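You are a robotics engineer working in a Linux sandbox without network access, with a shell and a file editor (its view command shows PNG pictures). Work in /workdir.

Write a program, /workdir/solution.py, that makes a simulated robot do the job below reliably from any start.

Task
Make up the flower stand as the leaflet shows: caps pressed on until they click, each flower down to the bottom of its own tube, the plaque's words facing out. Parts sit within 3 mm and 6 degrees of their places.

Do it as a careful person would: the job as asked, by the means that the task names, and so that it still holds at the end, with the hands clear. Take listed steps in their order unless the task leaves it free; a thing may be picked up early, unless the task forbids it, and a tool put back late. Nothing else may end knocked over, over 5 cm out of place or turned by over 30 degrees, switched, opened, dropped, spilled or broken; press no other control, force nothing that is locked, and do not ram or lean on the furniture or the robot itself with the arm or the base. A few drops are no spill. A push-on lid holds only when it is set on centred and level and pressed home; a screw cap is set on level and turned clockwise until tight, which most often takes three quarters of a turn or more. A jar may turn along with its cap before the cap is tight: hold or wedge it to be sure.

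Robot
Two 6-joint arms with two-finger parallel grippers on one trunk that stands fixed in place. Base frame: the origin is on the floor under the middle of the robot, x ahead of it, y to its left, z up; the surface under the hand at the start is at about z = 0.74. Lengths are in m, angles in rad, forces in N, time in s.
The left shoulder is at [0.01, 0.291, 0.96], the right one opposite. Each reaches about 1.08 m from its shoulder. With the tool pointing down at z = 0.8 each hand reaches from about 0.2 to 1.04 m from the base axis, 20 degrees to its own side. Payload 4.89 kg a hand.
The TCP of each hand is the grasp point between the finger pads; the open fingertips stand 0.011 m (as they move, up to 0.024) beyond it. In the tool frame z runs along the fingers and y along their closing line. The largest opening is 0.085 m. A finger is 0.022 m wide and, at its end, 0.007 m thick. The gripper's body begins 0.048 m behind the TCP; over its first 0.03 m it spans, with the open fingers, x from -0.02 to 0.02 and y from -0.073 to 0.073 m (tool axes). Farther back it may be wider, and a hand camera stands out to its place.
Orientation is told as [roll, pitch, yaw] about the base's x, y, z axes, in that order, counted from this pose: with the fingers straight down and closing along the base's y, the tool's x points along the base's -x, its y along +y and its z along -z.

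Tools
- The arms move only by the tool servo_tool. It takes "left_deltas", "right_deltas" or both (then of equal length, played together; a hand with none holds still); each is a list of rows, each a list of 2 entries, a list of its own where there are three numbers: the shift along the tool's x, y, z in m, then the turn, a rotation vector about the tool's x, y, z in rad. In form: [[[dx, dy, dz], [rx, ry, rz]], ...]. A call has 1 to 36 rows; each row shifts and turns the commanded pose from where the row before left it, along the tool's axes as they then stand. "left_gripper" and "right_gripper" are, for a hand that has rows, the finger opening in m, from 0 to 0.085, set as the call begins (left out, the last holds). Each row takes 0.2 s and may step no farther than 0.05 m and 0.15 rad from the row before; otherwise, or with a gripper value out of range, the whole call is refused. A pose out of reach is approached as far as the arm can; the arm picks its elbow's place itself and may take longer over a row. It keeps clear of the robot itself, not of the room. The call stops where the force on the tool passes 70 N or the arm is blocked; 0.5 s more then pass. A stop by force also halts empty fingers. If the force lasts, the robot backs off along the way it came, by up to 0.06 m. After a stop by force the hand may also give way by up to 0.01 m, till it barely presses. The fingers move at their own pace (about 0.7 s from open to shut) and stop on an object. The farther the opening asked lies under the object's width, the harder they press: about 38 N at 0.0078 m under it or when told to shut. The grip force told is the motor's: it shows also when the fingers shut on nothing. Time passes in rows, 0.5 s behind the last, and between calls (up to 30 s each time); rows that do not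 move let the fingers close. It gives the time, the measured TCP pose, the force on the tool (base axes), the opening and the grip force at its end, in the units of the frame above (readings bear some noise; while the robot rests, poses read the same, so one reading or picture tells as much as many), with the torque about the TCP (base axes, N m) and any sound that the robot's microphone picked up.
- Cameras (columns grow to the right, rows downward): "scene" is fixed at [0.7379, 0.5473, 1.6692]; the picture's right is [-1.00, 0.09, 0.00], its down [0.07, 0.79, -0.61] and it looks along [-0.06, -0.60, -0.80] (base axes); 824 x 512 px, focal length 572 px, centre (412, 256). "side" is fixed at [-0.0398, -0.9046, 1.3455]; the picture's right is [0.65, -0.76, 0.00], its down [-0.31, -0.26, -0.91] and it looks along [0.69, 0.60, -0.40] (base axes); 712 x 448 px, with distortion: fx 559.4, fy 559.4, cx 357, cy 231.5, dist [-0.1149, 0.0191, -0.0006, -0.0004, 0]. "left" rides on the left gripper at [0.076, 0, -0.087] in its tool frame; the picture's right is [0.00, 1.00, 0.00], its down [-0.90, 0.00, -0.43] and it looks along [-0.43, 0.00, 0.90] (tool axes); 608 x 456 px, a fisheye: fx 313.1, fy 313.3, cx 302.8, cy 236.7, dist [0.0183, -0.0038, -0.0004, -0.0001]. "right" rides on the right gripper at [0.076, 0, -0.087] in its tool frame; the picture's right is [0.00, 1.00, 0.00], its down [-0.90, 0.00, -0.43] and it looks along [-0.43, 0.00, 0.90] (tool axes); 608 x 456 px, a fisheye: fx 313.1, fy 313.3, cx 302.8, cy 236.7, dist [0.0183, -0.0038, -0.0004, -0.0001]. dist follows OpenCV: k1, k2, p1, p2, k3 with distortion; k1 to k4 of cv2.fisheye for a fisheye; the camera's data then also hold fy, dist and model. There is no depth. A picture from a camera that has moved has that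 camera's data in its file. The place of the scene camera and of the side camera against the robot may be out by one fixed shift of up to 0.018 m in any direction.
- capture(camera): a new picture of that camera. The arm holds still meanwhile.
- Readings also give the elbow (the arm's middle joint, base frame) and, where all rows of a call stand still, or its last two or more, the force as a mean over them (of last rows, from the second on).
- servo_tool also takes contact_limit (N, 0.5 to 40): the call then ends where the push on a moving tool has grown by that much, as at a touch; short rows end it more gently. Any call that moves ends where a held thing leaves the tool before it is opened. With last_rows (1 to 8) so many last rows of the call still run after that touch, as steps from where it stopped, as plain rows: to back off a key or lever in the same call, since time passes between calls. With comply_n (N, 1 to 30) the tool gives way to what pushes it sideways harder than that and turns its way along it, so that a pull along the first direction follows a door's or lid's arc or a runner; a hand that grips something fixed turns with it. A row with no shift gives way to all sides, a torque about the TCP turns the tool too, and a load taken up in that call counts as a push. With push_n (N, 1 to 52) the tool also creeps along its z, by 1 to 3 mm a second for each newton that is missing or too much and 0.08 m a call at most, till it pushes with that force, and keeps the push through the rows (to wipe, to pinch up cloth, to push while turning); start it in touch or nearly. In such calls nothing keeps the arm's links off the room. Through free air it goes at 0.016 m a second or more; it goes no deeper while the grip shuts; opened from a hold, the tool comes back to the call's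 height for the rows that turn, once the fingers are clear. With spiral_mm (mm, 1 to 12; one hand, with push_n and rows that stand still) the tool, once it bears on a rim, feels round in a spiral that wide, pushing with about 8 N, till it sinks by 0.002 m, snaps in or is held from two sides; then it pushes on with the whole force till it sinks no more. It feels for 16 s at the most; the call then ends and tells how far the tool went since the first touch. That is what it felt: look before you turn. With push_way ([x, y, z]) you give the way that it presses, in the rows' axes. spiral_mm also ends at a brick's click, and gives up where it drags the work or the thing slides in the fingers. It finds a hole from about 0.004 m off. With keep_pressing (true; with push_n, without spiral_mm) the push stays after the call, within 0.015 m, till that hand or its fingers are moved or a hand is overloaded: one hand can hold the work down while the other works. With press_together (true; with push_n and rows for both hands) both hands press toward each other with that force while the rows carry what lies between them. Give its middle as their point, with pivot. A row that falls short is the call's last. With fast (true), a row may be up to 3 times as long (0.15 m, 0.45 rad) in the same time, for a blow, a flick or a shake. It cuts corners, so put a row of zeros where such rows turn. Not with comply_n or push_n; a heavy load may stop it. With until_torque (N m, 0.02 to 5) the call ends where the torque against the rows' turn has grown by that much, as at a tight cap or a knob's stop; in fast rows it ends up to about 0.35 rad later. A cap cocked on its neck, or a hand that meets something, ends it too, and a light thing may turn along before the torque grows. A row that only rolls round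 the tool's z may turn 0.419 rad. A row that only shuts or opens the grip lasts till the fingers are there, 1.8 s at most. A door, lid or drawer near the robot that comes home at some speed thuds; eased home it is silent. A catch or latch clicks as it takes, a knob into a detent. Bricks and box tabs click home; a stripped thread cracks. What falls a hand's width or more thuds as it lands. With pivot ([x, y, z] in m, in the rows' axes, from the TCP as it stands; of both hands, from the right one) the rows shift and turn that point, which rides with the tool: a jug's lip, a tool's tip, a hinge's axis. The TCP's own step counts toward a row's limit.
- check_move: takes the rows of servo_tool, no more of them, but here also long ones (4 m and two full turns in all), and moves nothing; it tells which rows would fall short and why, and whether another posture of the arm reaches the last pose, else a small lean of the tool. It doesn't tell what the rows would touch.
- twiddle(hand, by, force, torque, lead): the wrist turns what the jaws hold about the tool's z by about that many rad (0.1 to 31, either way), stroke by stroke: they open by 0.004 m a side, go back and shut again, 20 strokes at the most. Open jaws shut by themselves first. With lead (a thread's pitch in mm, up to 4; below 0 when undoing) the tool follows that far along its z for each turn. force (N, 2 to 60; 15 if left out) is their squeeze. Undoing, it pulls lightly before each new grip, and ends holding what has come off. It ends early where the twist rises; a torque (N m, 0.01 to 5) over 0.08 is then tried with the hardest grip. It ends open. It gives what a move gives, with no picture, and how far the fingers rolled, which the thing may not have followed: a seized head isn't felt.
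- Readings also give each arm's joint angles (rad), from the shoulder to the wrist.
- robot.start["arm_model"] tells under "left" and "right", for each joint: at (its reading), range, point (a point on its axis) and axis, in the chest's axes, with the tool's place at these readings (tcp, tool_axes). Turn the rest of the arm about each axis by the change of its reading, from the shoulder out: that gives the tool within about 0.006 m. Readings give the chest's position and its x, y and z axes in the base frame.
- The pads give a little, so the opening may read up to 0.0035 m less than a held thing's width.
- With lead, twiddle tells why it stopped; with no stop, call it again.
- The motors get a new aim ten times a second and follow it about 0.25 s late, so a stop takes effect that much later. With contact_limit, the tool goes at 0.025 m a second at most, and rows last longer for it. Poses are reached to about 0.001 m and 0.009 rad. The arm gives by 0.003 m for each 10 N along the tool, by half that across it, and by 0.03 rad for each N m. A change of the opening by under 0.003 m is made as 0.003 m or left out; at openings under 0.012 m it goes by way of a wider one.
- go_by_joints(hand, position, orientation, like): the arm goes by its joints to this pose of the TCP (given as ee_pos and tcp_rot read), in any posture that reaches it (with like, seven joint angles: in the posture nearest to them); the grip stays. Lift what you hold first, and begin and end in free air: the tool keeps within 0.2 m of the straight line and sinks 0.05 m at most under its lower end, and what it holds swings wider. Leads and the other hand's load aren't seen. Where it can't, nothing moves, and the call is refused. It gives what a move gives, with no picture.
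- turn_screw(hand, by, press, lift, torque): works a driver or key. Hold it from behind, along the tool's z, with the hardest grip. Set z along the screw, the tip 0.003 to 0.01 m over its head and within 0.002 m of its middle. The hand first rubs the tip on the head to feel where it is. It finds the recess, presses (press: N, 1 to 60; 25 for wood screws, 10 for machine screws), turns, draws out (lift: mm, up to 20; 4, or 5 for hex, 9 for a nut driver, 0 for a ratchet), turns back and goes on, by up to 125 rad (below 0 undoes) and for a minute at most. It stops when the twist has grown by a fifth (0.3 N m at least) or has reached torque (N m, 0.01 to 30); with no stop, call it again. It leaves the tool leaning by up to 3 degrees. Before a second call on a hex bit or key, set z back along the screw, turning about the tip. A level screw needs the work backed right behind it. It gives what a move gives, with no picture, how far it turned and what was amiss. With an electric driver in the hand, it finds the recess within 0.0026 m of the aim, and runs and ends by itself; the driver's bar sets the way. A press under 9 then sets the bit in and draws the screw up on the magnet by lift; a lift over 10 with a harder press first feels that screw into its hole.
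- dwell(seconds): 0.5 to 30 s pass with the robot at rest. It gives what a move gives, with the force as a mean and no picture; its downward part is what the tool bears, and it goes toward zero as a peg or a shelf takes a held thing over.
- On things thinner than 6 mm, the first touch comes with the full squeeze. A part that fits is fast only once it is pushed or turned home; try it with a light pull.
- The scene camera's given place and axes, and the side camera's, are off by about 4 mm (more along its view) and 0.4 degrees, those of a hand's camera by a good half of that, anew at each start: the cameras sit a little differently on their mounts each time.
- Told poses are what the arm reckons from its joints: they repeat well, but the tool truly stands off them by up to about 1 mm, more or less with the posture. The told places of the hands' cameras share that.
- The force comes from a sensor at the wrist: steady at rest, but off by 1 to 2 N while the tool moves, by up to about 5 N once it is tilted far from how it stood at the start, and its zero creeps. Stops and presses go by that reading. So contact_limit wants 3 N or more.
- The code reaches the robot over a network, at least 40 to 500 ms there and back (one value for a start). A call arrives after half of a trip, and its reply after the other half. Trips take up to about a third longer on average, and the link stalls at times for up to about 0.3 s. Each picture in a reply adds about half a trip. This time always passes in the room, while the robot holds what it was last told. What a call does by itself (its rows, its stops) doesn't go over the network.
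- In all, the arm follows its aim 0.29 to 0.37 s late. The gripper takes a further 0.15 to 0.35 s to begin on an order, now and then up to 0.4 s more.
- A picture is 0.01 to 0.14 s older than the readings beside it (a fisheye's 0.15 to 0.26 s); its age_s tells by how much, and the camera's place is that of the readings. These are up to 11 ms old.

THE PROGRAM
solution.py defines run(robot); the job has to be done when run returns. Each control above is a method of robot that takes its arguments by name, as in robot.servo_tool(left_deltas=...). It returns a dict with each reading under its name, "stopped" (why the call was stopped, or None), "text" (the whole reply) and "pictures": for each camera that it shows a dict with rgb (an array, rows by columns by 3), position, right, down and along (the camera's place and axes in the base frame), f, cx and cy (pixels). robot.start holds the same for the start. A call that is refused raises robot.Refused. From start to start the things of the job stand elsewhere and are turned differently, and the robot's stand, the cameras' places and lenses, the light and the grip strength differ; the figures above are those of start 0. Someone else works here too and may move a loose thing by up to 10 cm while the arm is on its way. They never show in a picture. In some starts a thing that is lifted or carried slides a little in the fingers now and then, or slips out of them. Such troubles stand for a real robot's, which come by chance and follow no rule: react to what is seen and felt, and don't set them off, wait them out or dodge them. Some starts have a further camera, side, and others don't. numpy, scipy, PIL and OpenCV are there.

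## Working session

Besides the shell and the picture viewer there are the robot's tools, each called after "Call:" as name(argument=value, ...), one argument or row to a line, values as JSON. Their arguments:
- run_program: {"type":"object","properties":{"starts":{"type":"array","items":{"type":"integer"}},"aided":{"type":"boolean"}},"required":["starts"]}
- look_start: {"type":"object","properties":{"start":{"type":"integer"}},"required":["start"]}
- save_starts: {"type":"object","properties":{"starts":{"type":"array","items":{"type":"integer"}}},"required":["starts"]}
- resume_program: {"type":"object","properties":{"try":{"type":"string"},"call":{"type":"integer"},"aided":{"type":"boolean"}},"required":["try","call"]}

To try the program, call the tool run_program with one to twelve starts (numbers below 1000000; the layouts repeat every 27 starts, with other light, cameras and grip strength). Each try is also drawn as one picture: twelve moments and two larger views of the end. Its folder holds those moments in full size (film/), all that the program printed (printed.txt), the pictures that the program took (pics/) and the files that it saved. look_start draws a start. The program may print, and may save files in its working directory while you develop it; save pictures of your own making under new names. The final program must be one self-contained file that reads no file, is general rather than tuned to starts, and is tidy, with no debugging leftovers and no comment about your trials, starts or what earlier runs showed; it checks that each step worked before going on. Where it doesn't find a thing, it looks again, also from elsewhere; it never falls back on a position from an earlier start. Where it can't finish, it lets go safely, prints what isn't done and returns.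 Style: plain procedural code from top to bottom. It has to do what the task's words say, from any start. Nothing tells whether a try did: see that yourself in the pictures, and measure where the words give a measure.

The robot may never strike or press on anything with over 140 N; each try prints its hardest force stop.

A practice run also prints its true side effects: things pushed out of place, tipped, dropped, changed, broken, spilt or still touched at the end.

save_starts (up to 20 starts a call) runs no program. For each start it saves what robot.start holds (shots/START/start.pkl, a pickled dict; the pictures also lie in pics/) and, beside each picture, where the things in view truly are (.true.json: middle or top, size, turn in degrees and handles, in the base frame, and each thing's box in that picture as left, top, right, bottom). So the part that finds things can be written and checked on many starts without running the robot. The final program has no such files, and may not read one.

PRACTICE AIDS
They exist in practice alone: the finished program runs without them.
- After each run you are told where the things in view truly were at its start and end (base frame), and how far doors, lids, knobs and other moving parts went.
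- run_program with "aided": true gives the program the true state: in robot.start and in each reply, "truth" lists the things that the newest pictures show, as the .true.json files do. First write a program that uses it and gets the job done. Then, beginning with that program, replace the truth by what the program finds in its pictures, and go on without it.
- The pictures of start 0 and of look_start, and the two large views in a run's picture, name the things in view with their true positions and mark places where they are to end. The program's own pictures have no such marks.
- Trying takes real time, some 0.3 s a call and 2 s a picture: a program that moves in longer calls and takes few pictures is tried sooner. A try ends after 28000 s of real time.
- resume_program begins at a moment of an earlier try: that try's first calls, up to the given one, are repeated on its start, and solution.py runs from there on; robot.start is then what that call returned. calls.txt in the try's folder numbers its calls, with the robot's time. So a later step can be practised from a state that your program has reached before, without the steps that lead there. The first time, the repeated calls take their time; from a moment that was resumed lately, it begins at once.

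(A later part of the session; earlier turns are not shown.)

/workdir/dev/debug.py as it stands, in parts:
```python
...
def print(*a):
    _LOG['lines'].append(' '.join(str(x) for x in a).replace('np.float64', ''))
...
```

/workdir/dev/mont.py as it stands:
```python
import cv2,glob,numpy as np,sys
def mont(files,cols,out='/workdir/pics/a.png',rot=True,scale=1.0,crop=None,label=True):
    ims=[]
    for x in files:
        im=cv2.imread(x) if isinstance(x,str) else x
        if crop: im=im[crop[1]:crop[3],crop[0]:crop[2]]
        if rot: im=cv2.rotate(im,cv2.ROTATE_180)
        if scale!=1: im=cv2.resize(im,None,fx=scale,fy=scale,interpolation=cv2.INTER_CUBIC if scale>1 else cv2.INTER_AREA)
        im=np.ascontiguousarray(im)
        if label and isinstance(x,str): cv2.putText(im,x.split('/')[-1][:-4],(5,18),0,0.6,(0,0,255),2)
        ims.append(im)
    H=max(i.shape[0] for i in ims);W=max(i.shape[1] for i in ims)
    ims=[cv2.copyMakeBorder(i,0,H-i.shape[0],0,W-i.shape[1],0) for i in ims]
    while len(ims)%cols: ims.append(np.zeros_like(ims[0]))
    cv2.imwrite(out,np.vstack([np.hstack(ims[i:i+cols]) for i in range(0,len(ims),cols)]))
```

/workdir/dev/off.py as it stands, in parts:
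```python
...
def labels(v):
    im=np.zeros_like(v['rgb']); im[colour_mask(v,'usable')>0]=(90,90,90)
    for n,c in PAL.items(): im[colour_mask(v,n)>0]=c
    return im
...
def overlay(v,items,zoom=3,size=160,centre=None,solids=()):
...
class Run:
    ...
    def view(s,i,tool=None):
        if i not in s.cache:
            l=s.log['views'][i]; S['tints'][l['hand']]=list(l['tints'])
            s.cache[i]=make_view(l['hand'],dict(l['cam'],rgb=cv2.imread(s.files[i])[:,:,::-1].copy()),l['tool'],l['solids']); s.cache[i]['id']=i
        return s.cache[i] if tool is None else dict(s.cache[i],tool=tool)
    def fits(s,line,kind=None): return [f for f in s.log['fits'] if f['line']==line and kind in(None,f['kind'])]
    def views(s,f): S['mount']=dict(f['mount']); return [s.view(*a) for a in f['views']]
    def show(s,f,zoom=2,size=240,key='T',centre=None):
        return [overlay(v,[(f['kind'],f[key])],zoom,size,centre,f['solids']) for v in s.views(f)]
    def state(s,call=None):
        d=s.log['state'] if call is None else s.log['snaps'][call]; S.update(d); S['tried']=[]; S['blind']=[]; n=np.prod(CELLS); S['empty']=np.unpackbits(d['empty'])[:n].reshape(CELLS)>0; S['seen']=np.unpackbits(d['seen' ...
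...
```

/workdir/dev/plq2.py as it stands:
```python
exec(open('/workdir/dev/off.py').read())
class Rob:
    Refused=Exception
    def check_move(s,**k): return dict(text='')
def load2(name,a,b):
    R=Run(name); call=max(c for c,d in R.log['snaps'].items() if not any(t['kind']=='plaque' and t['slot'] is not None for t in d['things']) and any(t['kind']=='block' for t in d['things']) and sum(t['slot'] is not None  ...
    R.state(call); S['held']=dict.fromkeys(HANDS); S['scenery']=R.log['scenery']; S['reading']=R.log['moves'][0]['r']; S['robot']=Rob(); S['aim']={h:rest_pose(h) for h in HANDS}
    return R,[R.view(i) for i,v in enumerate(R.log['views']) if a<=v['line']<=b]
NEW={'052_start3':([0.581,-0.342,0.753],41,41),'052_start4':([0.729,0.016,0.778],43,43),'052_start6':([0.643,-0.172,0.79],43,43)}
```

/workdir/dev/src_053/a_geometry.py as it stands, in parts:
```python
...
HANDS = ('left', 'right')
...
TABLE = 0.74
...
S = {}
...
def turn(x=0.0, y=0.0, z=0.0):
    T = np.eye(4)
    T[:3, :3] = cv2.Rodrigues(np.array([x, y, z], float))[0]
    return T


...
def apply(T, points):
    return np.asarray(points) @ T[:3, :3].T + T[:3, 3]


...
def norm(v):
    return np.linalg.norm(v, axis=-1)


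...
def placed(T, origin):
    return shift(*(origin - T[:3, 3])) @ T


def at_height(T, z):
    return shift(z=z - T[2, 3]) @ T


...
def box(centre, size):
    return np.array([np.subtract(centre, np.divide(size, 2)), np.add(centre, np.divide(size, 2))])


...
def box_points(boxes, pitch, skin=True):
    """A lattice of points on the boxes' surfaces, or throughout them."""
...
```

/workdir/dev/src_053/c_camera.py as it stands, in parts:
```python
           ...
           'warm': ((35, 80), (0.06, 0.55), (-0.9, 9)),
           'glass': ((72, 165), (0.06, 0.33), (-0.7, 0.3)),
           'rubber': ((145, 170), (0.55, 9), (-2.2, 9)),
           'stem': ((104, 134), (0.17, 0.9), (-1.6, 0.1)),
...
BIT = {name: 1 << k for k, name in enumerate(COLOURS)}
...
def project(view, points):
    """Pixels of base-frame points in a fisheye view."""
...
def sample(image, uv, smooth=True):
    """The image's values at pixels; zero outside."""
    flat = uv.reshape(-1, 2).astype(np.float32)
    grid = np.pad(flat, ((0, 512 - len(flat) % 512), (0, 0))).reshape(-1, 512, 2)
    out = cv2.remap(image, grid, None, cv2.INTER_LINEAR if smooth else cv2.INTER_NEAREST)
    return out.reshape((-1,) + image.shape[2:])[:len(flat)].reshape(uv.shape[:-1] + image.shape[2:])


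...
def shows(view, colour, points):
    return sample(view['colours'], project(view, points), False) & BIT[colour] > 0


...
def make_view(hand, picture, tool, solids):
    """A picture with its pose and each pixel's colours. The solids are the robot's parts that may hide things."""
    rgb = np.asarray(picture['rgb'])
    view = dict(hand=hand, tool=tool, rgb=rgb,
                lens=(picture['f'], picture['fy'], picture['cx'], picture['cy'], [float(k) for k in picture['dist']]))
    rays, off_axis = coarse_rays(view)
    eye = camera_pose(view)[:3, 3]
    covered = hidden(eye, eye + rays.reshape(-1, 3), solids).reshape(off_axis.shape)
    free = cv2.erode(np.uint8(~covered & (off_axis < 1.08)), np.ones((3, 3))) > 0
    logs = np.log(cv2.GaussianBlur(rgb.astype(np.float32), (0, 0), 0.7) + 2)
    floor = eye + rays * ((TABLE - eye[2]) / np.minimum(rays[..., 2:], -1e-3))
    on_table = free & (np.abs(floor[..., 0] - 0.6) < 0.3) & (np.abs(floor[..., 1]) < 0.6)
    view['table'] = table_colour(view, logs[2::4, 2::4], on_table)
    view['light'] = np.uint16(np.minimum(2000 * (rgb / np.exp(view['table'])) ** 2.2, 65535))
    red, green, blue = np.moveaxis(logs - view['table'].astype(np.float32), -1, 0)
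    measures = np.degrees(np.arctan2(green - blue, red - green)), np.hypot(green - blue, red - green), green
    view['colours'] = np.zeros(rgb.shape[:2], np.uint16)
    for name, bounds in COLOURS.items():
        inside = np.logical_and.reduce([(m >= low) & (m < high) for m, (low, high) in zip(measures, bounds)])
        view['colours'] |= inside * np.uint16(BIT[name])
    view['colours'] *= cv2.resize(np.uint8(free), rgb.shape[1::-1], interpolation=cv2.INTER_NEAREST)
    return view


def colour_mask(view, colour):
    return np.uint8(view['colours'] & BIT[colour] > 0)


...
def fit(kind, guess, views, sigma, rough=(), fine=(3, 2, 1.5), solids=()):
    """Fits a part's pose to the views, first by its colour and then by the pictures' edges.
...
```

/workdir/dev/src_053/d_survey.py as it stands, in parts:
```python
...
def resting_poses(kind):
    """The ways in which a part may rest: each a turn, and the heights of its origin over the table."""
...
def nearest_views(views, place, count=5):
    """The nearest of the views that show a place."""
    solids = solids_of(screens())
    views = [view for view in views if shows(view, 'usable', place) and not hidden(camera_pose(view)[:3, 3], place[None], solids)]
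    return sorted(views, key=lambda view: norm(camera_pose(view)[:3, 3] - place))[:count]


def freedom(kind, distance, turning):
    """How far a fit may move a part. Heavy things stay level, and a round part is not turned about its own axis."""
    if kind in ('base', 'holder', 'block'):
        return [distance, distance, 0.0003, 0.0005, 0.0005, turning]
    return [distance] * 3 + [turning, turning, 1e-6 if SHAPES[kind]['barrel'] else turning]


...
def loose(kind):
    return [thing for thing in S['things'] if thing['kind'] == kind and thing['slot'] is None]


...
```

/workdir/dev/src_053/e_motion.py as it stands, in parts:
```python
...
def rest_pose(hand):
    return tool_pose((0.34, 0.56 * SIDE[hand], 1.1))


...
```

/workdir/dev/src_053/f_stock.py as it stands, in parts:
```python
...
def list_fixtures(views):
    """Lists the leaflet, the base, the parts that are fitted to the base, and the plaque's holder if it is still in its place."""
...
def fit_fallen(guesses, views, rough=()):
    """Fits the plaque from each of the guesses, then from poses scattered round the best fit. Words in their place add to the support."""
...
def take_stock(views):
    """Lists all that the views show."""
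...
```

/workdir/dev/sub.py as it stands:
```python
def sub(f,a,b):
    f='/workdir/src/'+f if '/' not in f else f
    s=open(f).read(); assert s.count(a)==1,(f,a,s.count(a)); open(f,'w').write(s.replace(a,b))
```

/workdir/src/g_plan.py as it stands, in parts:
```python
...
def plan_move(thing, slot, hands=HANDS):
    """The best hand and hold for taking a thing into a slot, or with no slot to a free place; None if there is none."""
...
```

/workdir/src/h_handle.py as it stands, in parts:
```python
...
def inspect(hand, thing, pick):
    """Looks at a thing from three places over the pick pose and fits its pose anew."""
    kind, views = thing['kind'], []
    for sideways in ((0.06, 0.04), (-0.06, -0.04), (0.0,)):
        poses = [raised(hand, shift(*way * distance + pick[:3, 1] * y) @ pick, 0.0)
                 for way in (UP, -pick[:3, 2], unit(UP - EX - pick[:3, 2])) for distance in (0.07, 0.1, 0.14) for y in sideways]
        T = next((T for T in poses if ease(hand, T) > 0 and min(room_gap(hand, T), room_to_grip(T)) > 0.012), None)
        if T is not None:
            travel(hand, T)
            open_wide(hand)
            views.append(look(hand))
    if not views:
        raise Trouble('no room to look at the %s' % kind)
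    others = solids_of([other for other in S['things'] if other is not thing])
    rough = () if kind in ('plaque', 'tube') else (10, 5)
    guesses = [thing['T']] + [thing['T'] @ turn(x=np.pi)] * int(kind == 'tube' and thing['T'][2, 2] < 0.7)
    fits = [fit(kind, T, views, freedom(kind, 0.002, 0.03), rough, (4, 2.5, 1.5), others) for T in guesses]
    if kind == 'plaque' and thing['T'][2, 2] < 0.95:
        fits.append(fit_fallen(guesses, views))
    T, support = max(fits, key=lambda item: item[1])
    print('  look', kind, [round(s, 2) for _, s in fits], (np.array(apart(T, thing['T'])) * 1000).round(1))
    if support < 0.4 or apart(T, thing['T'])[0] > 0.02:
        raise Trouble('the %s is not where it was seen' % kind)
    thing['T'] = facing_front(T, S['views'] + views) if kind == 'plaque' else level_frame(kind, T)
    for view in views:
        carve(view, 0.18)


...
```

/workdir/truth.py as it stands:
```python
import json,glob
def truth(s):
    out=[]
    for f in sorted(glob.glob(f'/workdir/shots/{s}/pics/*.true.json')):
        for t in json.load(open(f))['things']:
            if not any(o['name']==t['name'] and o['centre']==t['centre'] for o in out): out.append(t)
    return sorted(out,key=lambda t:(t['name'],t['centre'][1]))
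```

```bash
cd /workdir; for s in 231 234 225 229 219 227 223; do echo "== $s"; grep -v "  base \[" runs/053_start$s/log.txt | sed 's/  */ /g' | cut -c1-110 | grep -B3 "TROUBLE .*\(seen\|left\)" ; done; grep -c "spiral" runs/053_*/log.txt; grep -h "press " runs/053_*/log.txt | sed 's/^[0-9]* *//' | cut -c1-14 | sort | uniq -c
```

```text
== 231
239 there 76 0.93
240 grip 4.7 5.3
241 put 65 0
242 TROUBLE stopped in row 6 (right hand): the held thing left the tool
== 234
20 seated [(0.82), (0.66), (0.53)] [ 0.3 -0.1 0.3] 0.2
21 FILL 1 post call 75 t 162
22 look post [(0.36)] [ 1.5 25.5]
23 TROUBLE the post is not where it was seen
--
31 there 97 0.91
32 grip 48.0 42.9
33 put 0 0
34 TROUBLE stopped in row 7 (left hand): the held thing left the tool
== 225
37 plan right 0.09 [ 0.632 -0.36 0.8 ] 0 0.027 [0. 0. 1.]
38 there 60 0.9
39 grip 2.9 31.3
40 TROUBLE stopped in row 10 (right hand): the held thing left the tool
--
63 look rail [(0.97)] [1.1 2. ]
64 plan left 0.04 [ 0.771 -0.057 0.764] 0 0.072 [0. 0. 1.]
65 look rail [(0.06)] [ 1. 63.5]
66 TROUBLE the rail is not where it was seen
--
267 there 92 0.95
268 grip 4.9 5.5
269 put 60 0
270 TROUBLE stopped in row 6 (right hand): the held thing left the tool
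== 229
48 look rail [(0.98)] [0.9 1.3]
49 plan right 0.03 [0.431 0.029 0.763] 0 0.072 [0. 0. 1.]
50 look rail [(0.09)] [ 2.1 12.9]
51 TROUBLE the rail is not where it was seen
--
184 seated [(0.92), (0.91), (0.4)] [0. 0.3 0.6] 0.5
185 FILL 11 cap call 547 t 1001
186 look cap [(0.25)] [1.6 4.6]
187 TROUBLE the cap is not where it was seen
== 219
194 there 72 0.44
195 grip 0.0 25.7
196 look cap [(0.25)] [0.6 4.5]
197 TROUBLE the cap is not where it was seen
== 227
197 seated [(0.85), (0.56), (0.38)] [-0.2 0.3 0.6] 0.2
198 FILL 12 gerbera call 599 t 1210
199 look gerbera [(0.02)] [ 1.1 19.8]
200 TROUBLE the gerbera is not where it was seen
--
228 grip 4.7 6.0
229 put down [ 0.568 -0.35 0.777] 8
230 look rose [(0.27)] [ 1.3 18.7]
231 TROUBLE the rose is not where it was seen
== 223
53 plan left 0.04 [ 0.477 -0.022 0.765] 0 0.072 [0. 0. 1.]
54 there 174 0.11
55 look rail [(0.05)] [ 3.6 41. ]
56 TROUBLE the rail is not where it was seen
--
247 there 74 0.9
248 grip 4.8 5.4
249 put down [ 0.367 -0.033 0.782] 7
250 TROUBLE stopped in row 8 (right hand): the held thing left the tool
runs/053_start217/log.txt:6
runs/053_start218/log.txt:2
runs/053_start219/log.txt:1
runs/053_start221/log.txt:0
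runs/053_start223/log.txt:0
runs/053_start225/log.txt:4
runs/053_start226/log.txt:4
runs/053_start227/log.txt:3
runs/053_start229/log.txt:2
runs/053_start231/log.txt:1
runs/053_start232/log.txt:3
runs/053_start234/log.txt:1
      2 press 12 False
      2 press 25 True 
      1 press False [-
      1 press False [0
     10 press True [-0
      3 press True [-1
      1 press True [-3
     22 press True [0.
     10 press True [1.
```

```bash
cd /workdir; cat > /tmp/p12.py <<'E'
exec(open('/workdir/dev/off.py').read())
for name,kind,line in (('053_start234','post',22),('053_start227','rose',230),('053_start227','gerbera',199),('053_start229','cap',186),('053_start232','gerbera',249)):
    R=Run(name); f=R.fits(line,kind)[0]
    call=min(c for c,d in R.log['snaps'].items() if c>max(m['call'] for m in R.log['moves'] if m['line']<=line))
    print(name,kind,f['guess'][:3,3].round(3)*1000,[ (t['T'][:3,3]*1000).round() for t in R.log['snaps'][call]['things'] if t['kind']==kind and t['slot'] is None])
R=Run('053_start232'); ims=[]
for c in (391,422,593):
    print([ ((t['T'][:3,3]*1000).round(),t['T'][:3,2].round(2)) for t in R.log['snaps'][c]['things'] if t['kind']=='tube' and t['slot'] is None])
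T1=[t['T'] for t in R.log['snaps'][391]['things'] if t['kind']=='tube' and t['slot'] is None][0]
T2=[t['T'] for t in R.log['snaps'][593]['things'] if t['kind']=='tube' and t['slot'] is None][0]
R.state(391); V=[R.view(i) for i,v in enumerate(R.log['views']) if v['line']==131]
near=nearest_views(V,T2[:3,3],3)
for v in near:
    c=project(v,T2[:3,3])*3
    ims+=[overlay(v,[('tube',T2),('tube',T1)],3,170),cv2.getRectSubPix(cv2.resize(labels(v),None,fx=3,fy=3,interpolation=0),(510,510),tuple(map(float,c)))]
mont(ims[::2]+ims[1::2],3)
E
python /tmp/p12.py
```

```text
053_start234 post [962. 407. 777.] [array([958., 409., 781.])]
053_start227 rose [ 462. -349.  744.] [array([ 464., -369.,  742.])]
053_start227 gerbera [ 668. -353.  742.] [array([ 711., -248.,  744.])]
053_start229 cap [861. 325. 747.] [array([861., 324., 748.])]
053_start232 gerbera [ 782. -100.  743.] [array([776., -87., 741.])]
[(array([ 866., -608.,  875.]), array([-0.74,  0.26,  0.62]))]
[(array([ 863., -607.,  878.]), array([-0.73,  0.26,  0.63]))]
[(array([570., 222., 751.]), array([-0.33, -0.94, -0.01]))]
```

View /workdir/pics/a.png

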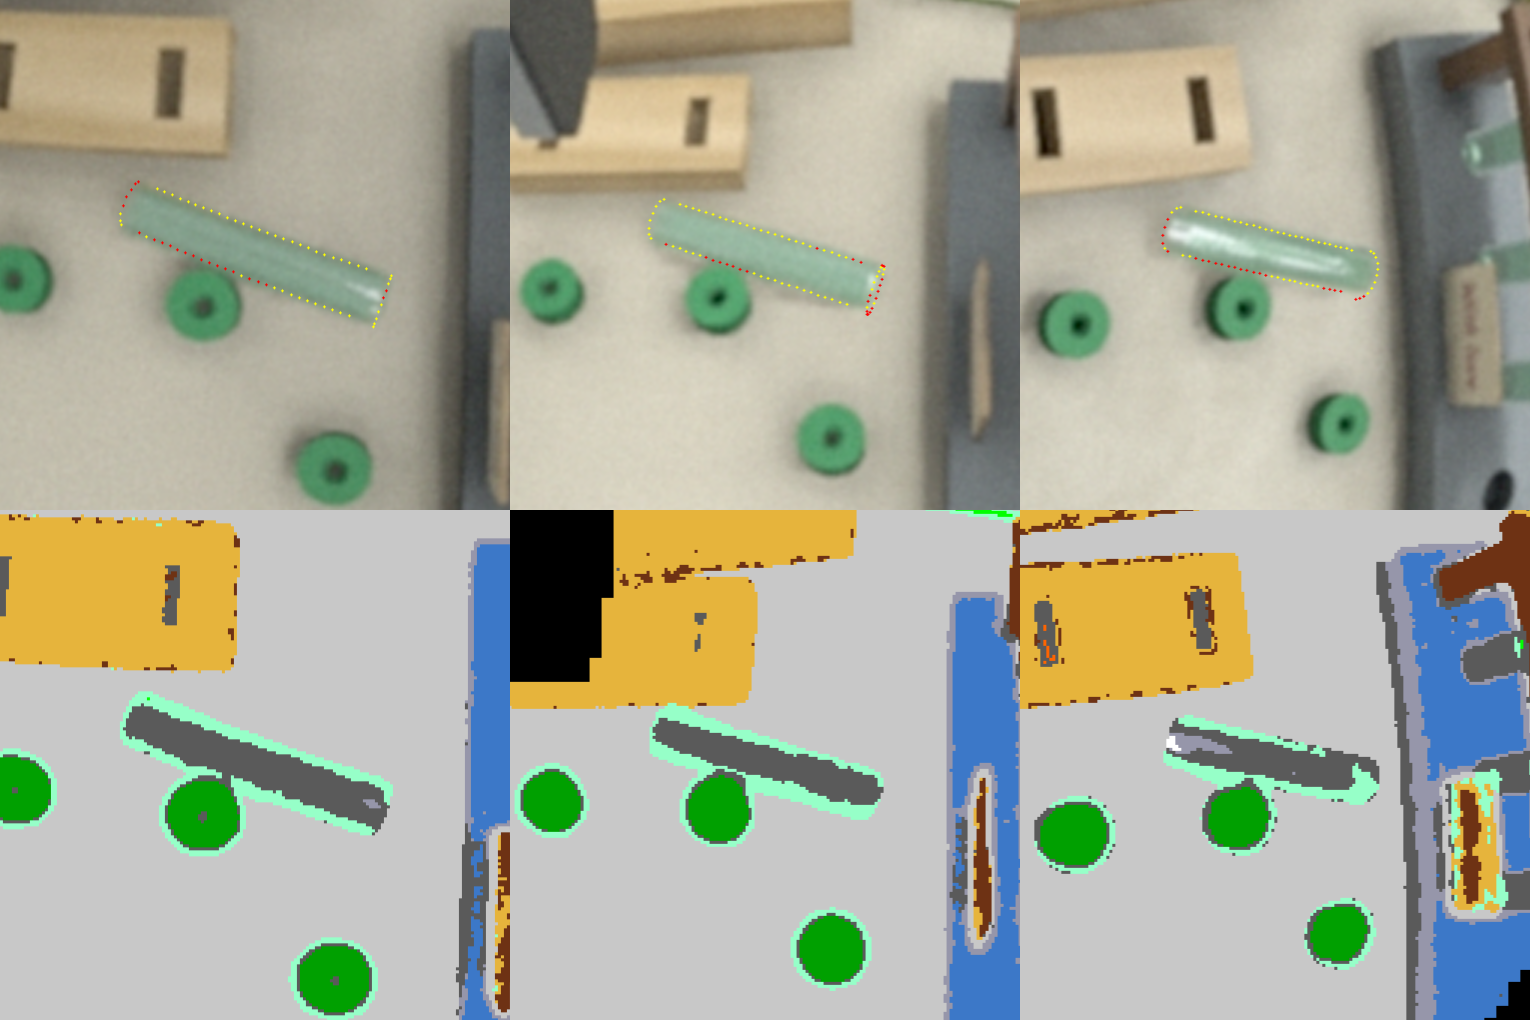

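```bash
cd /workdir; cat > /tmp/p12.py <<'E'
exec(open('/workdir/dev/off.py').read())
ims=[]
for name,kind,line in (('053_start234','post',22),('053_start229','cap',186)):
    R=Run(name); f=R.fits(line,kind)[0]; print(f['support'],len(f['views']),f['T'].round(3),f['guess'].round(3))
    ims+=(R.show(f,3,130)+[np.zeros((390,390,3),np.uint8)]*3)[:3]
mont(ims,3)
def hue(v,P):
    logs=np.log(cv2.GaussianBlur(v['rgb'].astype(np.float32),(0,0),0.7)+2)-v['table']
    r,g,b=sample(logs.astype(np.float32),project(v,P)).T
    return [np.percentile(x,(10,50,90)).round(2).tolist() for x in (np.degrees(np.arctan2(g-b,r-g))%360,np.hypot(g-b,r-g),g)]
R=Run('053_start232');T2=[t['T'] for t in R.log['snaps'][593]['things'] if t['kind']=='tube' and t['slot'] is None][0]
R.state(391); V=[R.view(i) for i,v in enumerate(R.log['views']) if v['line']==131]
for v in nearest_views(V,T2[:3,3],5): print(hue(v,apply(T2,box_points(np.array([box((0,0,0),(.008,.008,.09))]),0.004,False))))
print('side table')
for run in sorted(glob.glob('/workdir/runs/053_*')+glob.glob('/workdir/runs/049_*')):
    R=Run(run.split('/')[-1]); V=[R.view(i) for i in (1,3,5)]
    P=np.array([(x,y,TABLE) for x in np.arange(.62,.9,.02) for y in (-.73,-.75,-.77)])
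    print(run[-12:],[hue(v,P[shows(v,'usable',P)]) for v in V[1:] if shows(v,'usable',P).sum()>5])
E
python /tmp/p12.py
```

```text
0.3582887700534759 3 [[-0.9  -0.43 -0.01  0.96]
 [ 0.43 -0.9   0.01  0.41]
 [-0.02  0.    1.    0.78]
 [ 0.    0.    0.    1.  ]] [[-0.9  -0.44  0.01  0.96]
 [ 0.45 -0.9   0.01  0.41]
 [ 0.    0.01  1.    0.78]
 [ 0.    0.    0.    1.  ]]
0.24761904761904763 3 [[ 0.03 -0.95  0.32  0.86]
 [ 0.1   0.33  0.94  0.32]
 [-0.99  0.    0.1   0.75]
 [ 0.    0.    0.    1.  ]] [[ 0.03 -0.95  0.32  0.86]
 [ 0.09  0.32  0.94  0.33]
 [-0.99  0.    0.1   0.75]
 [ 0.    0.    0.    1.  ]]
[[169.91, 171.48, 174.62], [0.26, 0.27, 0.29], [-0.14, -0.12, -0.08]]
[[166.88, 169.29, 171.03], [0.27, 0.28, 0.3], [-0.17, -0.14, -0.12]]
[[172.76, 180.74, 193.73], [0.17, 0.21, 0.25], [-0.09, 0.03, 0.18]]
[[168.53, 179.8, 199.46], [0.15, 0.22, 0.27], [-0.12, 0.08, 0.19]]
[[167.52, 169.61, 170.71], [0.25, 0.27, 0.28], [-0.3, -0.27, -0.24]]
side table
049_start119 [[[134.76, 136.42, 138.12], [0.18, 0.19, 0.2], [0.06, 0.07, 0.09]], [[136.26, 138.45, 139.64], [0.18, 0.18, 0.2], [0.1, 0.11, 0.12]]]
049_start146 [[[134.24, 136.14, 138.02], [0.18, 0.19, 0.2], [0.07, 0.09, 0.11]], [[136.34, 139.08, 140.09], [0.18, 0.18, 0.2], [0.1, 0.12, 0.13]]]
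049_start149 [[[94.49, 121.73, 136.65], [0.04, 0.19, 0.26], [-0.6, -0.51, 0.12]], [[87.78, 124.34, 140.2], [0.06, 0.18, 0.25], [-0.81, -0.43, 0.17]]]
049_start176 [[[80.91, 124.36, 136.87], [0.06, 0.2, 0.24], [-0.59, -0.34, 0.21]], [[83.23, 129.08, 141.12], [0.09, 0.19, 0.23], [-0.75, -0.24, 0.25]]]
/049_start54 [[[143.59, 254.29, 305.51], [0.0, 0.01, 0.02], [0.17, 0.19, 0.24]], [[219.87, 242.66, 260.45], [0.01, 0.02, 0.02], [0.26, 0.29, 0.34]]]
/049_start59 [[[91.32, 129.56, 137.7], [0.08, 0.19, 0.21], [-0.74, -0.19, 0.16]], [[86.5, 132.18, 140.58], [0.09, 0.18, 0.2], [-0.84, -0.09, 0.24]]]
/049_start70 [[[131.79, 134.31, 139.22], [0.18, 0.2, 0.21], [0.02, 0.05, 0.1]], [[135.85, 139.56, 143.22], [0.17, 0.18, 0.2], [0.09, 0.15, 0.21]]]
/049_start71 [[[222.75, 247.35, 275.63], [0.01, 0.01, 0.01], [0.1, 0.12, 0.17]], [[239.05, 249.25, 256.29], [0.02, 0.03, 0.03], [0.21, 0.24, 0.27]]]
/049_start74 [[[133.34, 135.61, 137.72], [0.18, 0.19, 0.2], [0.05, 0.08, 0.11]], [[136.09, 137.96, 140.46], [0.18, 0.19, 0.2], [0.1, 0.14, 0.17]]]
/049_start78 [[[134.46, 136.7, 138.63], [0.18, 0.19, 0.2], [0.09, 0.12, 0.16]], [[136.35, 138.72, 141.09], [0.17, 0.18, 0.19], [0.14, 0.18, 0.2]]]
/049_start79 [[[132.47, 134.89, 138.9], [0.18, 0.19, 0.21], [0.07, 0.09, 0.13]], [[134.21, 139.01, 140.99], [0.17, 0.19, 0.2], [0.11, 0.15, 0.17]]]
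/049_start80 [[[135.14, 136.96, 139.12], [0.18, 0.19, 0.2], [0.05, 0.09, 0.13]], [[135.83, 137.67, 140.02], [0.17, 0.18, 0.19], [0.08, 0.13, 0.18]]]
053_start217 [[[133.33, 135.3, 139.26], [0.18, 0.2, 0.21], [0.14, 0.15, 0.18]], [[137.06, 139.28, 143.07], [0.18, 0.19, 0.2], [0.22, 0.23, 0.25]]]
053_start218 [[[131.8, 134.54, 138.56], [0.18, 0.2, 0.21], [0.08, 0.11, 0.15]], [[136.78, 139.08, 143.1], [0.18, 0.19, 0.2], [0.17, 0.21, 0.24]]]
053_start219 [[[104.18, 123.09, 135.53], [0.04, 0.2, 0.26], [-0.57, -0.42, 0.08]], [[99.56, 127.05, 138.53], [0.05, 0.19, 0.24], [-0.62, -0.38, 0.13]]]
053_start221 [[[86.49, 121.15, 136.37], [0.05, 0.2, 0.25], [-0.57, -0.47, 0.12]], [[79.58, 130.34, 141.76], [0.14, 0.19, 0.21], [-0.98, -0.23, 0.2]]]
053_start223 [[[131.82, 133.52, 136.8], [0.19, 0.2, 0.21], [0.04, 0.08, 0.13]], [[136.12, 139.31, 141.08], [0.17, 0.18, 0.19], [0.13, 0.18, 0.23]]]
053_start225 [[[106.79, 124.28, 135.63], [0.1, 0.19, 0.22], [-0.83, -0.34, 0.13]], [[77.1, 127.08, 137.93], [0.14, 0.19, 0.22], [-1.12, -0.27, 0.13]]]
053_start226 [[[250.82, 260.84, 272.54], [0.01, 0.02, 0.02], [0.18, 0.19, 0.22]], [[242.24, 249.3, 258.98], [0.02, 0.03, 0.03], [0.25, 0.27, 0.3]]]
053_start227 [[[131.21, 133.49, 136.65], [0.19, 0.2, 0.21], [-0.01, 0.02, 0.05]], [[135.03, 139.07, 141.37], [0.17, 0.18, 0.2], [0.04, 0.09, 0.12]]]
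053_start229 [[[131.5, 134.1, 137.34], [0.18, 0.2, 0.21], [0.06, 0.09, 0.12]], [[135.27, 138.23, 141.84], [0.18, 0.19, 0.2], [0.12, 0.15, 0.17]]]
053_start231 [[[97.83, 124.93, 136.15], [0.02, 0.2, 0.28], [-0.69, -0.34, 0.11]], [[102.31, 127.86, 140.62], [0.03, 0.19, 0.23], [-0.62, -0.43, 0.22]]]
053_start232 [[[133.63, 135.58, 137.65], [0.18, 0.19, 0.2], [0.07, 0.09, 0.12]], [[135.63, 137.53, 139.18], [0.18, 0.19, 0.2], [0.12, 0.15, 0.18]]]
053_start234 [[[132.65, 134.43, 137.86], [0.18, 0.2, 0.21], [0.01, 0.04, 0.08]], [[135.46, 138.6, 140.74], [0.18, 0.19, 0.2], [0.07, 0.12, 0.18]]]
```

View /workdir/pics/a.png

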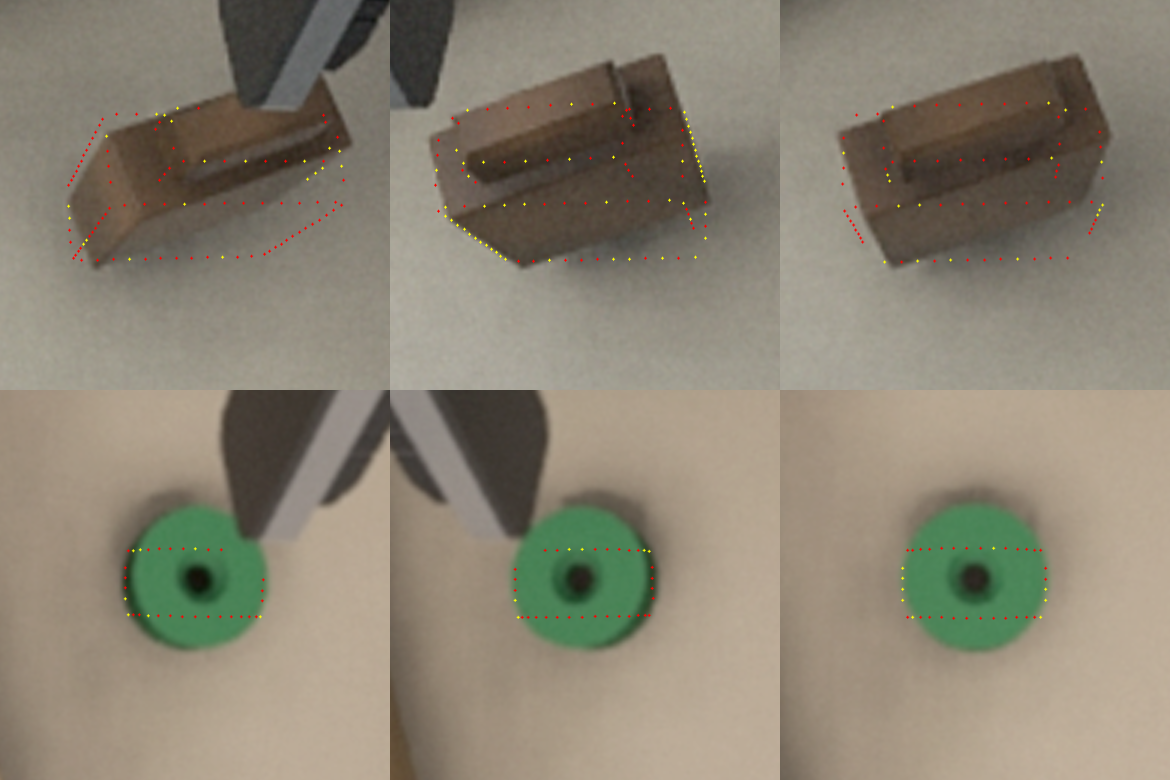

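```bash
cd /workdir; cat > /tmp/e.py <<'E'
exec(open('/workdir/dev/sub.py').read())
sub('c_camera.py',"""           'glass': ((72, 165), (0.06, 0.33), (-0.7, 0.3)),
""","""           'glass': ((72, 181), (0.06, 0.33), (-0.7, 0.3)),
           'lime': ((122, 150), (0.14, 0.25), (-0.4, 0.5)),
""")
sub('c_camera.py',"""interpolation=cv2.INTER_NEAREST)
    return view
""","""interpolation=cv2.INTER_NEAREST)
    lime = colour_mask(view, 'lime')
    patches = ndimage.label(lime)[0]
    side_table = np.isin(patches, np.unique(patches[cv2.erode(lime, np.ones((45, 45))) > 0]))
    view['colours'][side_table] = BIT['table'] | BIT['usable']
    return view
""")
sub('h_handle.py',"""        fits.append(fit_fallen(guesses, views))
""","""        fits.append(fit_fallen(guesses, views))
    if kind in ('post', 'cap') and fits[0][1] < 0.6:  # it may rest in another way than it seemed from afar
        fits += [fit(kind, at_height(placed(turn(z=yaw) @ rest, thing['T'][:3, 3]), TABLE + height), views, freedom(kind, 0.005, 0.2),
                     (10, 6, 4), (4, 2.5, 1.5), others) for rest, height in resting_poses(kind) for yaw in np.arange(6) * np.pi / 6]
""")
E
python /tmp/e.py; cat > /tmp/p13.py <<'E'
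exec(open('/workdir/dev/plq2.py').read())
for name,kind,line in (('053_start234','post',22),('053_start229','cap',186)):
    R=Run(name); f=R.fits(line,kind)[0]; views=R.views(f); t=time.time()
    fits=[fit(kind, at_height(placed(turn(z=yaw) @ rest, f['guess'][:3, 3]), TABLE + height), views, freedom(kind, 0.005, 0.2),(10, 6, 4), (4, 2.5, 1.5), f['solids']) for rest, height in resting_poses(kind) for yaw in np.arange(6) * np.pi / 6]
    T,s=max(fits,key=lambda x:x[1]); print(name,[round(float(x[1]),2) for x in fits],T[:3,3]*1000,T[:3,2],np.degrees(np.arctan2(T[1,0],T[0,0])),time.time()-t)
for name,kind,call,line,slot in (('053_start223','daisy',741,251,14),('053_start232','tube',391,131,7)):
    R=Run(name); R.state(call); S['held']=dict.fromkeys(HANDS); S['robot']=Rob(); S['aim']={h:rest_pose(h) for h in HANDS}; S['scenery']=R.log['scenery']
    V=[R.view(i) for i,v in enumerate(R.log['views']) if v['line']==line][-12:]
    S['dbg']=[]; take_stock(V); print([(k,a,b,c,(T[:3,3]*1000).round()) for k,a,b,c,T in S['dbg'] if k==kind])
    for th in loose(kind):
        p=plan_move(th,slot) or plan_move(th,None); print(th['T'][:3,3]*1000,th['T'][:3,2],p and (p['cost'],p['pick'][:3,3]))
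    if kind=='daisy':
        near=nearest_views(V,th['T'][:3,3],2)
        height=np.logical_and.accumulate(~S['empty'] & (S['seen'] > 1), axis=2).sum(2)
        hm=cv2.applyColorMap(np.uint8(height*6),cv2.COLORMAP_JET)[::-1,::-1]; hm=cv2.resize(hm,(608,456),interpolation=cv2.INTER_NEAREST)
        mont([labels(near[0]),labels(near[1]),hm],2)
E
python /tmp/p13.py
```

```text
053_start234 [0.92, 0.32, 0.21, 0.22, 0.33, 0.92, 0.23, 0.23, 0.18, 0.21, 0.19, 0.15, 0.38, 0.25, 0.2, 0.18, 0.22, 0.23] [957.66 409.42 780.83] [0.01 0.   1.  ] -7.808232563003717 0.8649439811706543
053_start229 [0.93, 0.93, 0.93, 0.93, 0.93, 0.93, 0.39, 0.49, 0.65, 0.67, 0.4, 0.41] [860.91 324.38 748.25] [-0. -0.  1.] -0.00010794133463081942 0.4833667278289795
  base found 0.96
  block 0.87
  missing []
[('daisy', True, 1.16, np.float64(0.92), array([ 890., -526.,  743.]))]
[ 889.79 -525.99  742.99] [-0.78 -0.61  0.11] (np.float64(0.2580239770146373), array([ 0.76, -0.63,  0.78]))
  base found 0.85
  block 0.92
  missing []
[('tube', False, 0.19, np.float64(0.23), array([556., 177., 813.])), ('tube', False, 0.21, np.float64(0.26), array([556., 177., 792.])), ('tube', False, 0.53, np.float64(0.65), array([570., 219., 753.]))]
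[569.75 219.39 752.87] [0.31 0.95 0.01] (np.float64(0.29423869507409234), array([0.56, 0.2 , 0.77]))
```

View /workdir/pics/a.png

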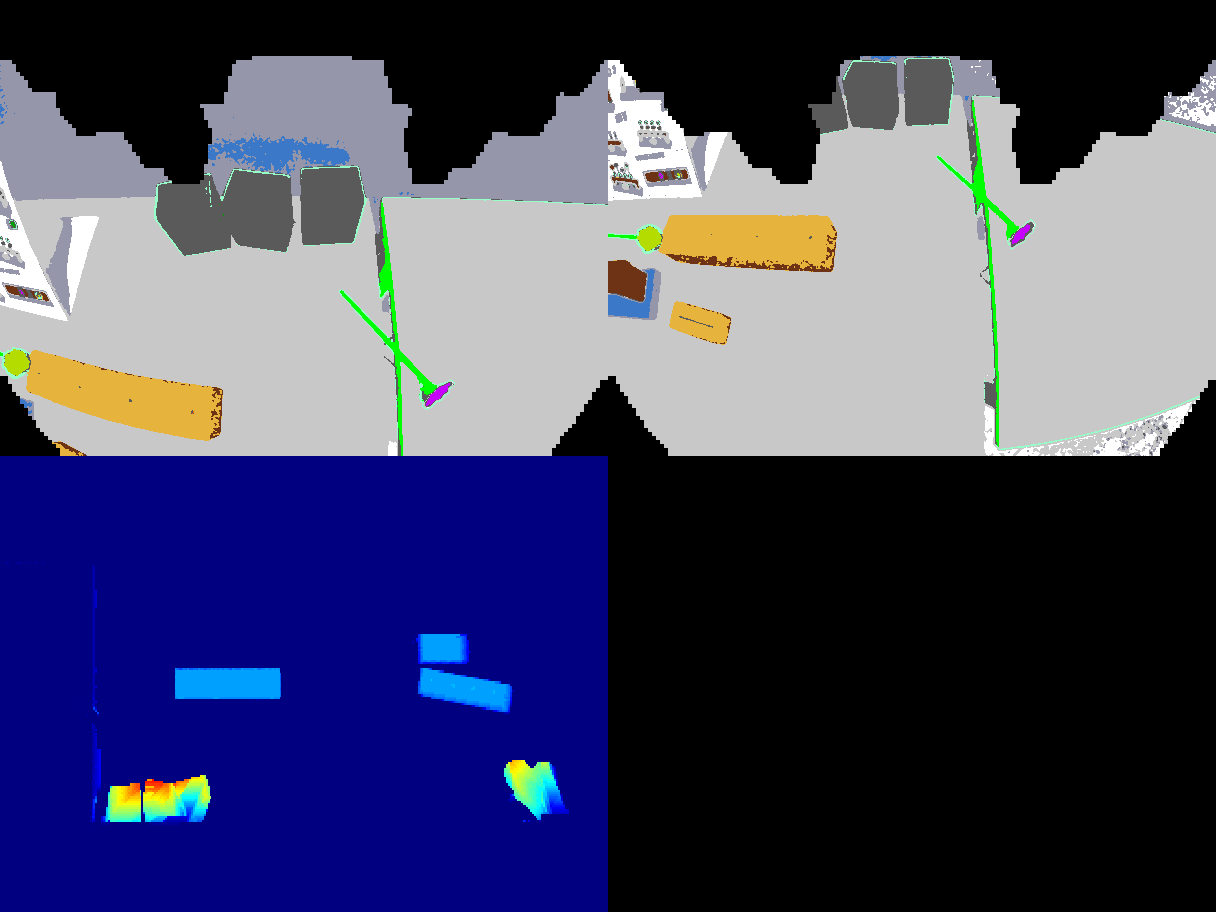

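```bash
cd /workdir; cat > /tmp/p14.py <<'E'
exec(open('/workdir/dev/plq2.py').read())
import builtins
pr=builtins.print
def print(*a): pass
for run in sorted(glob.glob('/workdir/runs/'+sys.argv[1]+'_*')):
    name=run.split('/')[-1]; R=Run(name); call=min(R.log['snaps']); R.state(call); old=S['things']; S['things']=[]; S['scenery']={}
    first=next(i for i,l in enumerate(R.log['lines']) if 'missing' in l); second=[i for i,l in enumerate(R.log['lines']) if 'missing' in l][1]
    V=[R.view(i) for i,v in enumerate(R.log['views']) if v['line']<=second]
    S['dbg']=[]; take_stock(V); out=[]
    for th in S['things']:
        d=min([norm((th['T']-o['T'])[:3,3]) for o in old if o['kind']==th['kind']]+[9])
        if d>0.004: out.append((th['kind'],(th['T'][:3,3]*1000).round().tolist(),round(d*1000)))
    m=sorted([round(a*b,2) for k,_,a,b,T in S['dbg'] if k=='tube'])
    pr(name,len(V),len(old),len(S['things']),out,[float(x) for x in m[-8:]])
E
(python /tmp/p14.py 053 > /tmp/o1 2>&1 & python /tmp/p14.py 049 > /tmp/o2 2>&1; wait); cat /tmp/o1 /tmp/o2
```

```text
053_start217 18 20 20 [] [0.21, 0.25, 0.26, 0.27, 0.27, 0.28, 0.28, 0.29]
053_start218 18 20 20 [] [0.21, 0.21, 0.26, 0.28, 0.3, 0.3, 0.31, 0.32]
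053_start219 18 20 20 [] [0.24, 0.27, 0.27, 0.28, 0.31, 0.31, 0.32, 0.33]
053_start221 18 20 19 [('tube', [890.0, 164.0, 806.0], 6), ('gerbera', [825.0, -2.0, 742.0], 429)] [0.28, 0.28, 0.28, 0.29, 0.29, 0.32, 0.34, 0.34]
053_start223 18 20 20 [] [0.19, 0.19, 0.21, 0.22, 0.23, 0.27, 0.3, 0.32]
053_start225 18 20 20 [] [0.23, 0.23, 0.25, 0.25, 0.26, 0.27, 0.29, 0.3]
053_start226 18 20 20 [] [0.25, 0.26, 0.27, 0.27, 0.27, 0.28, 0.28, 0.3]
053_start227 18 20 19 [('daisy', [961.0, -310.0, 940.0], 8)] [0.22, 0.22, 0.26, 0.27, 0.28, 0.28, 0.29, 0.3]
053_start229 18 20 20 [] [0.18, 0.18, 0.2, 0.22, 0.23, 0.25, 0.26, 0.28]
053_start231 18 20 20 [] [0.22, 0.27, 0.27, 0.28, 0.28, 0.28, 0.28, 0.29]
053_start232 18 20 20 [] [0.22, 0.23, 0.25, 0.25, 0.27, 0.27, 0.29, 0.33]
053_start234 18 20 20 [('post', [961.0, 407.0, 782.0], 5)] [0.09, 0.2, 0.24, 0.25, 0.3, 0.3, 0.32, 0.33]
049_start119 18 20 20 [('rose', [1062.0, -453.0, 773.0], 38), ('carnation', [1176.0, -25.0, 753.0], 20)] [0.25, 0.26, 0.27, 0.27, 0.27, 0.3, 0.3, 0.32]
049_start146 18 20 19 [('daisy', [957.0, -311.0, 925.0], 12)] [0.18, 0.23, 0.25, 0.26, 0.27, 0.27, 0.29, 0.31]
049_start149 18 20 19 [] [0.2, 0.23, 0.25, 0.28, 0.29, 0.29, 0.31, 0.31]
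049_start176 18 20 19 [] [0.19, 0.2, 0.26, 0.29, 0.3, 0.3, 0.31, 0.32]
049_start54 18 20 20 [('rose', [944.0, -660.0, 742.0], 161), ('daisy', [677.0, -443.0, 762.0], 5)] [0.23, 0.26, 0.26, 0.28, 0.28, 0.29, 0.29, 0.32]
049_start59 18 20 19 [('gerbera', [825.0, -2.0, 742.0], 428)] [0.24, 0.26, 0.26, 0.28, 0.29, 0.29, 0.29, 0.31]
049_start70 18 20 20 [] [0.23, 0.23, 0.23, 0.24, 0.29, 0.3, 0.32, 0.34]
049_start71 18 20 20 [] [0.19, 0.22, 0.23, 0.24, 0.25, 0.25, 0.26, 0.27]
049_start74 18 20 20 [] [0.21, 0.21, 0.23, 0.24, 0.27, 0.3, 0.31, 0.34]
049_start78 18 20 20 [] [0.2, 0.21, 0.23, 0.26, 0.26, 0.26, 0.3, 0.32]
049_start79 18 20 20 [('rose', [853.0, -350.0, 741.0], 6)] [0.17, 0.17, 0.25, 0.25, 0.26, 0.27, 0.29, 0.31]
049_start80 18 20 20 [('leaflet', [889.0, 75.0, 882.0], 55), ('backdrop', [811.0, 75.0, 746.0], 55)] [0.23, 0.26, 0.27, 0.27, 0.28, 0.28, 0.29, 0.33]
```

```bash
cd /workdir; cat > /tmp/p15.py <<'E'
exec(open('/workdir/dev/plq2.py').read())
R=Run('049_start80'); call=min(R.log['snaps']); R.state(call); old=loose('leaflet')[0]['T']; S['things']=[]; S['scenery']={}
second=[i for i,l in enumerate(R.log['lines']) if 'missing' in l][1]
V=[R.view(i) for i,v in enumerate(R.log['views']) if v['line']<=second]
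S['dbg']=[]; list_fixtures(V); new=loose('leaflet')[0]['T']; print(old[:3,3],new[:3,3],S['dbg'])
mont([overlay(V[k],[('leaflet',T)],1,None) for k in (6,7,8) for T in (old,new)],2)
for T in (old,new): print(fit('leaflet',T,V,[1e-6]*6,(),(2,))[1])
E
python /tmp/p15.py
```

```text
  base found 0.93
[0.89 0.02 0.88] [0.89 0.07 0.88] [('leaflet', False, 0.41, np.float64(0.46), array([[-0.  ,  0.91,  0.4 ,  0.87],
       [-1.  , -0.  ,  0.01,  0.07],
       [ 0.01, -0.4 ,  0.91,  0.89],
       [ 0.  ,  0.  ,  0.  ,  1.  ]]))]
0.8913142337426103
0.6479076479076479
```

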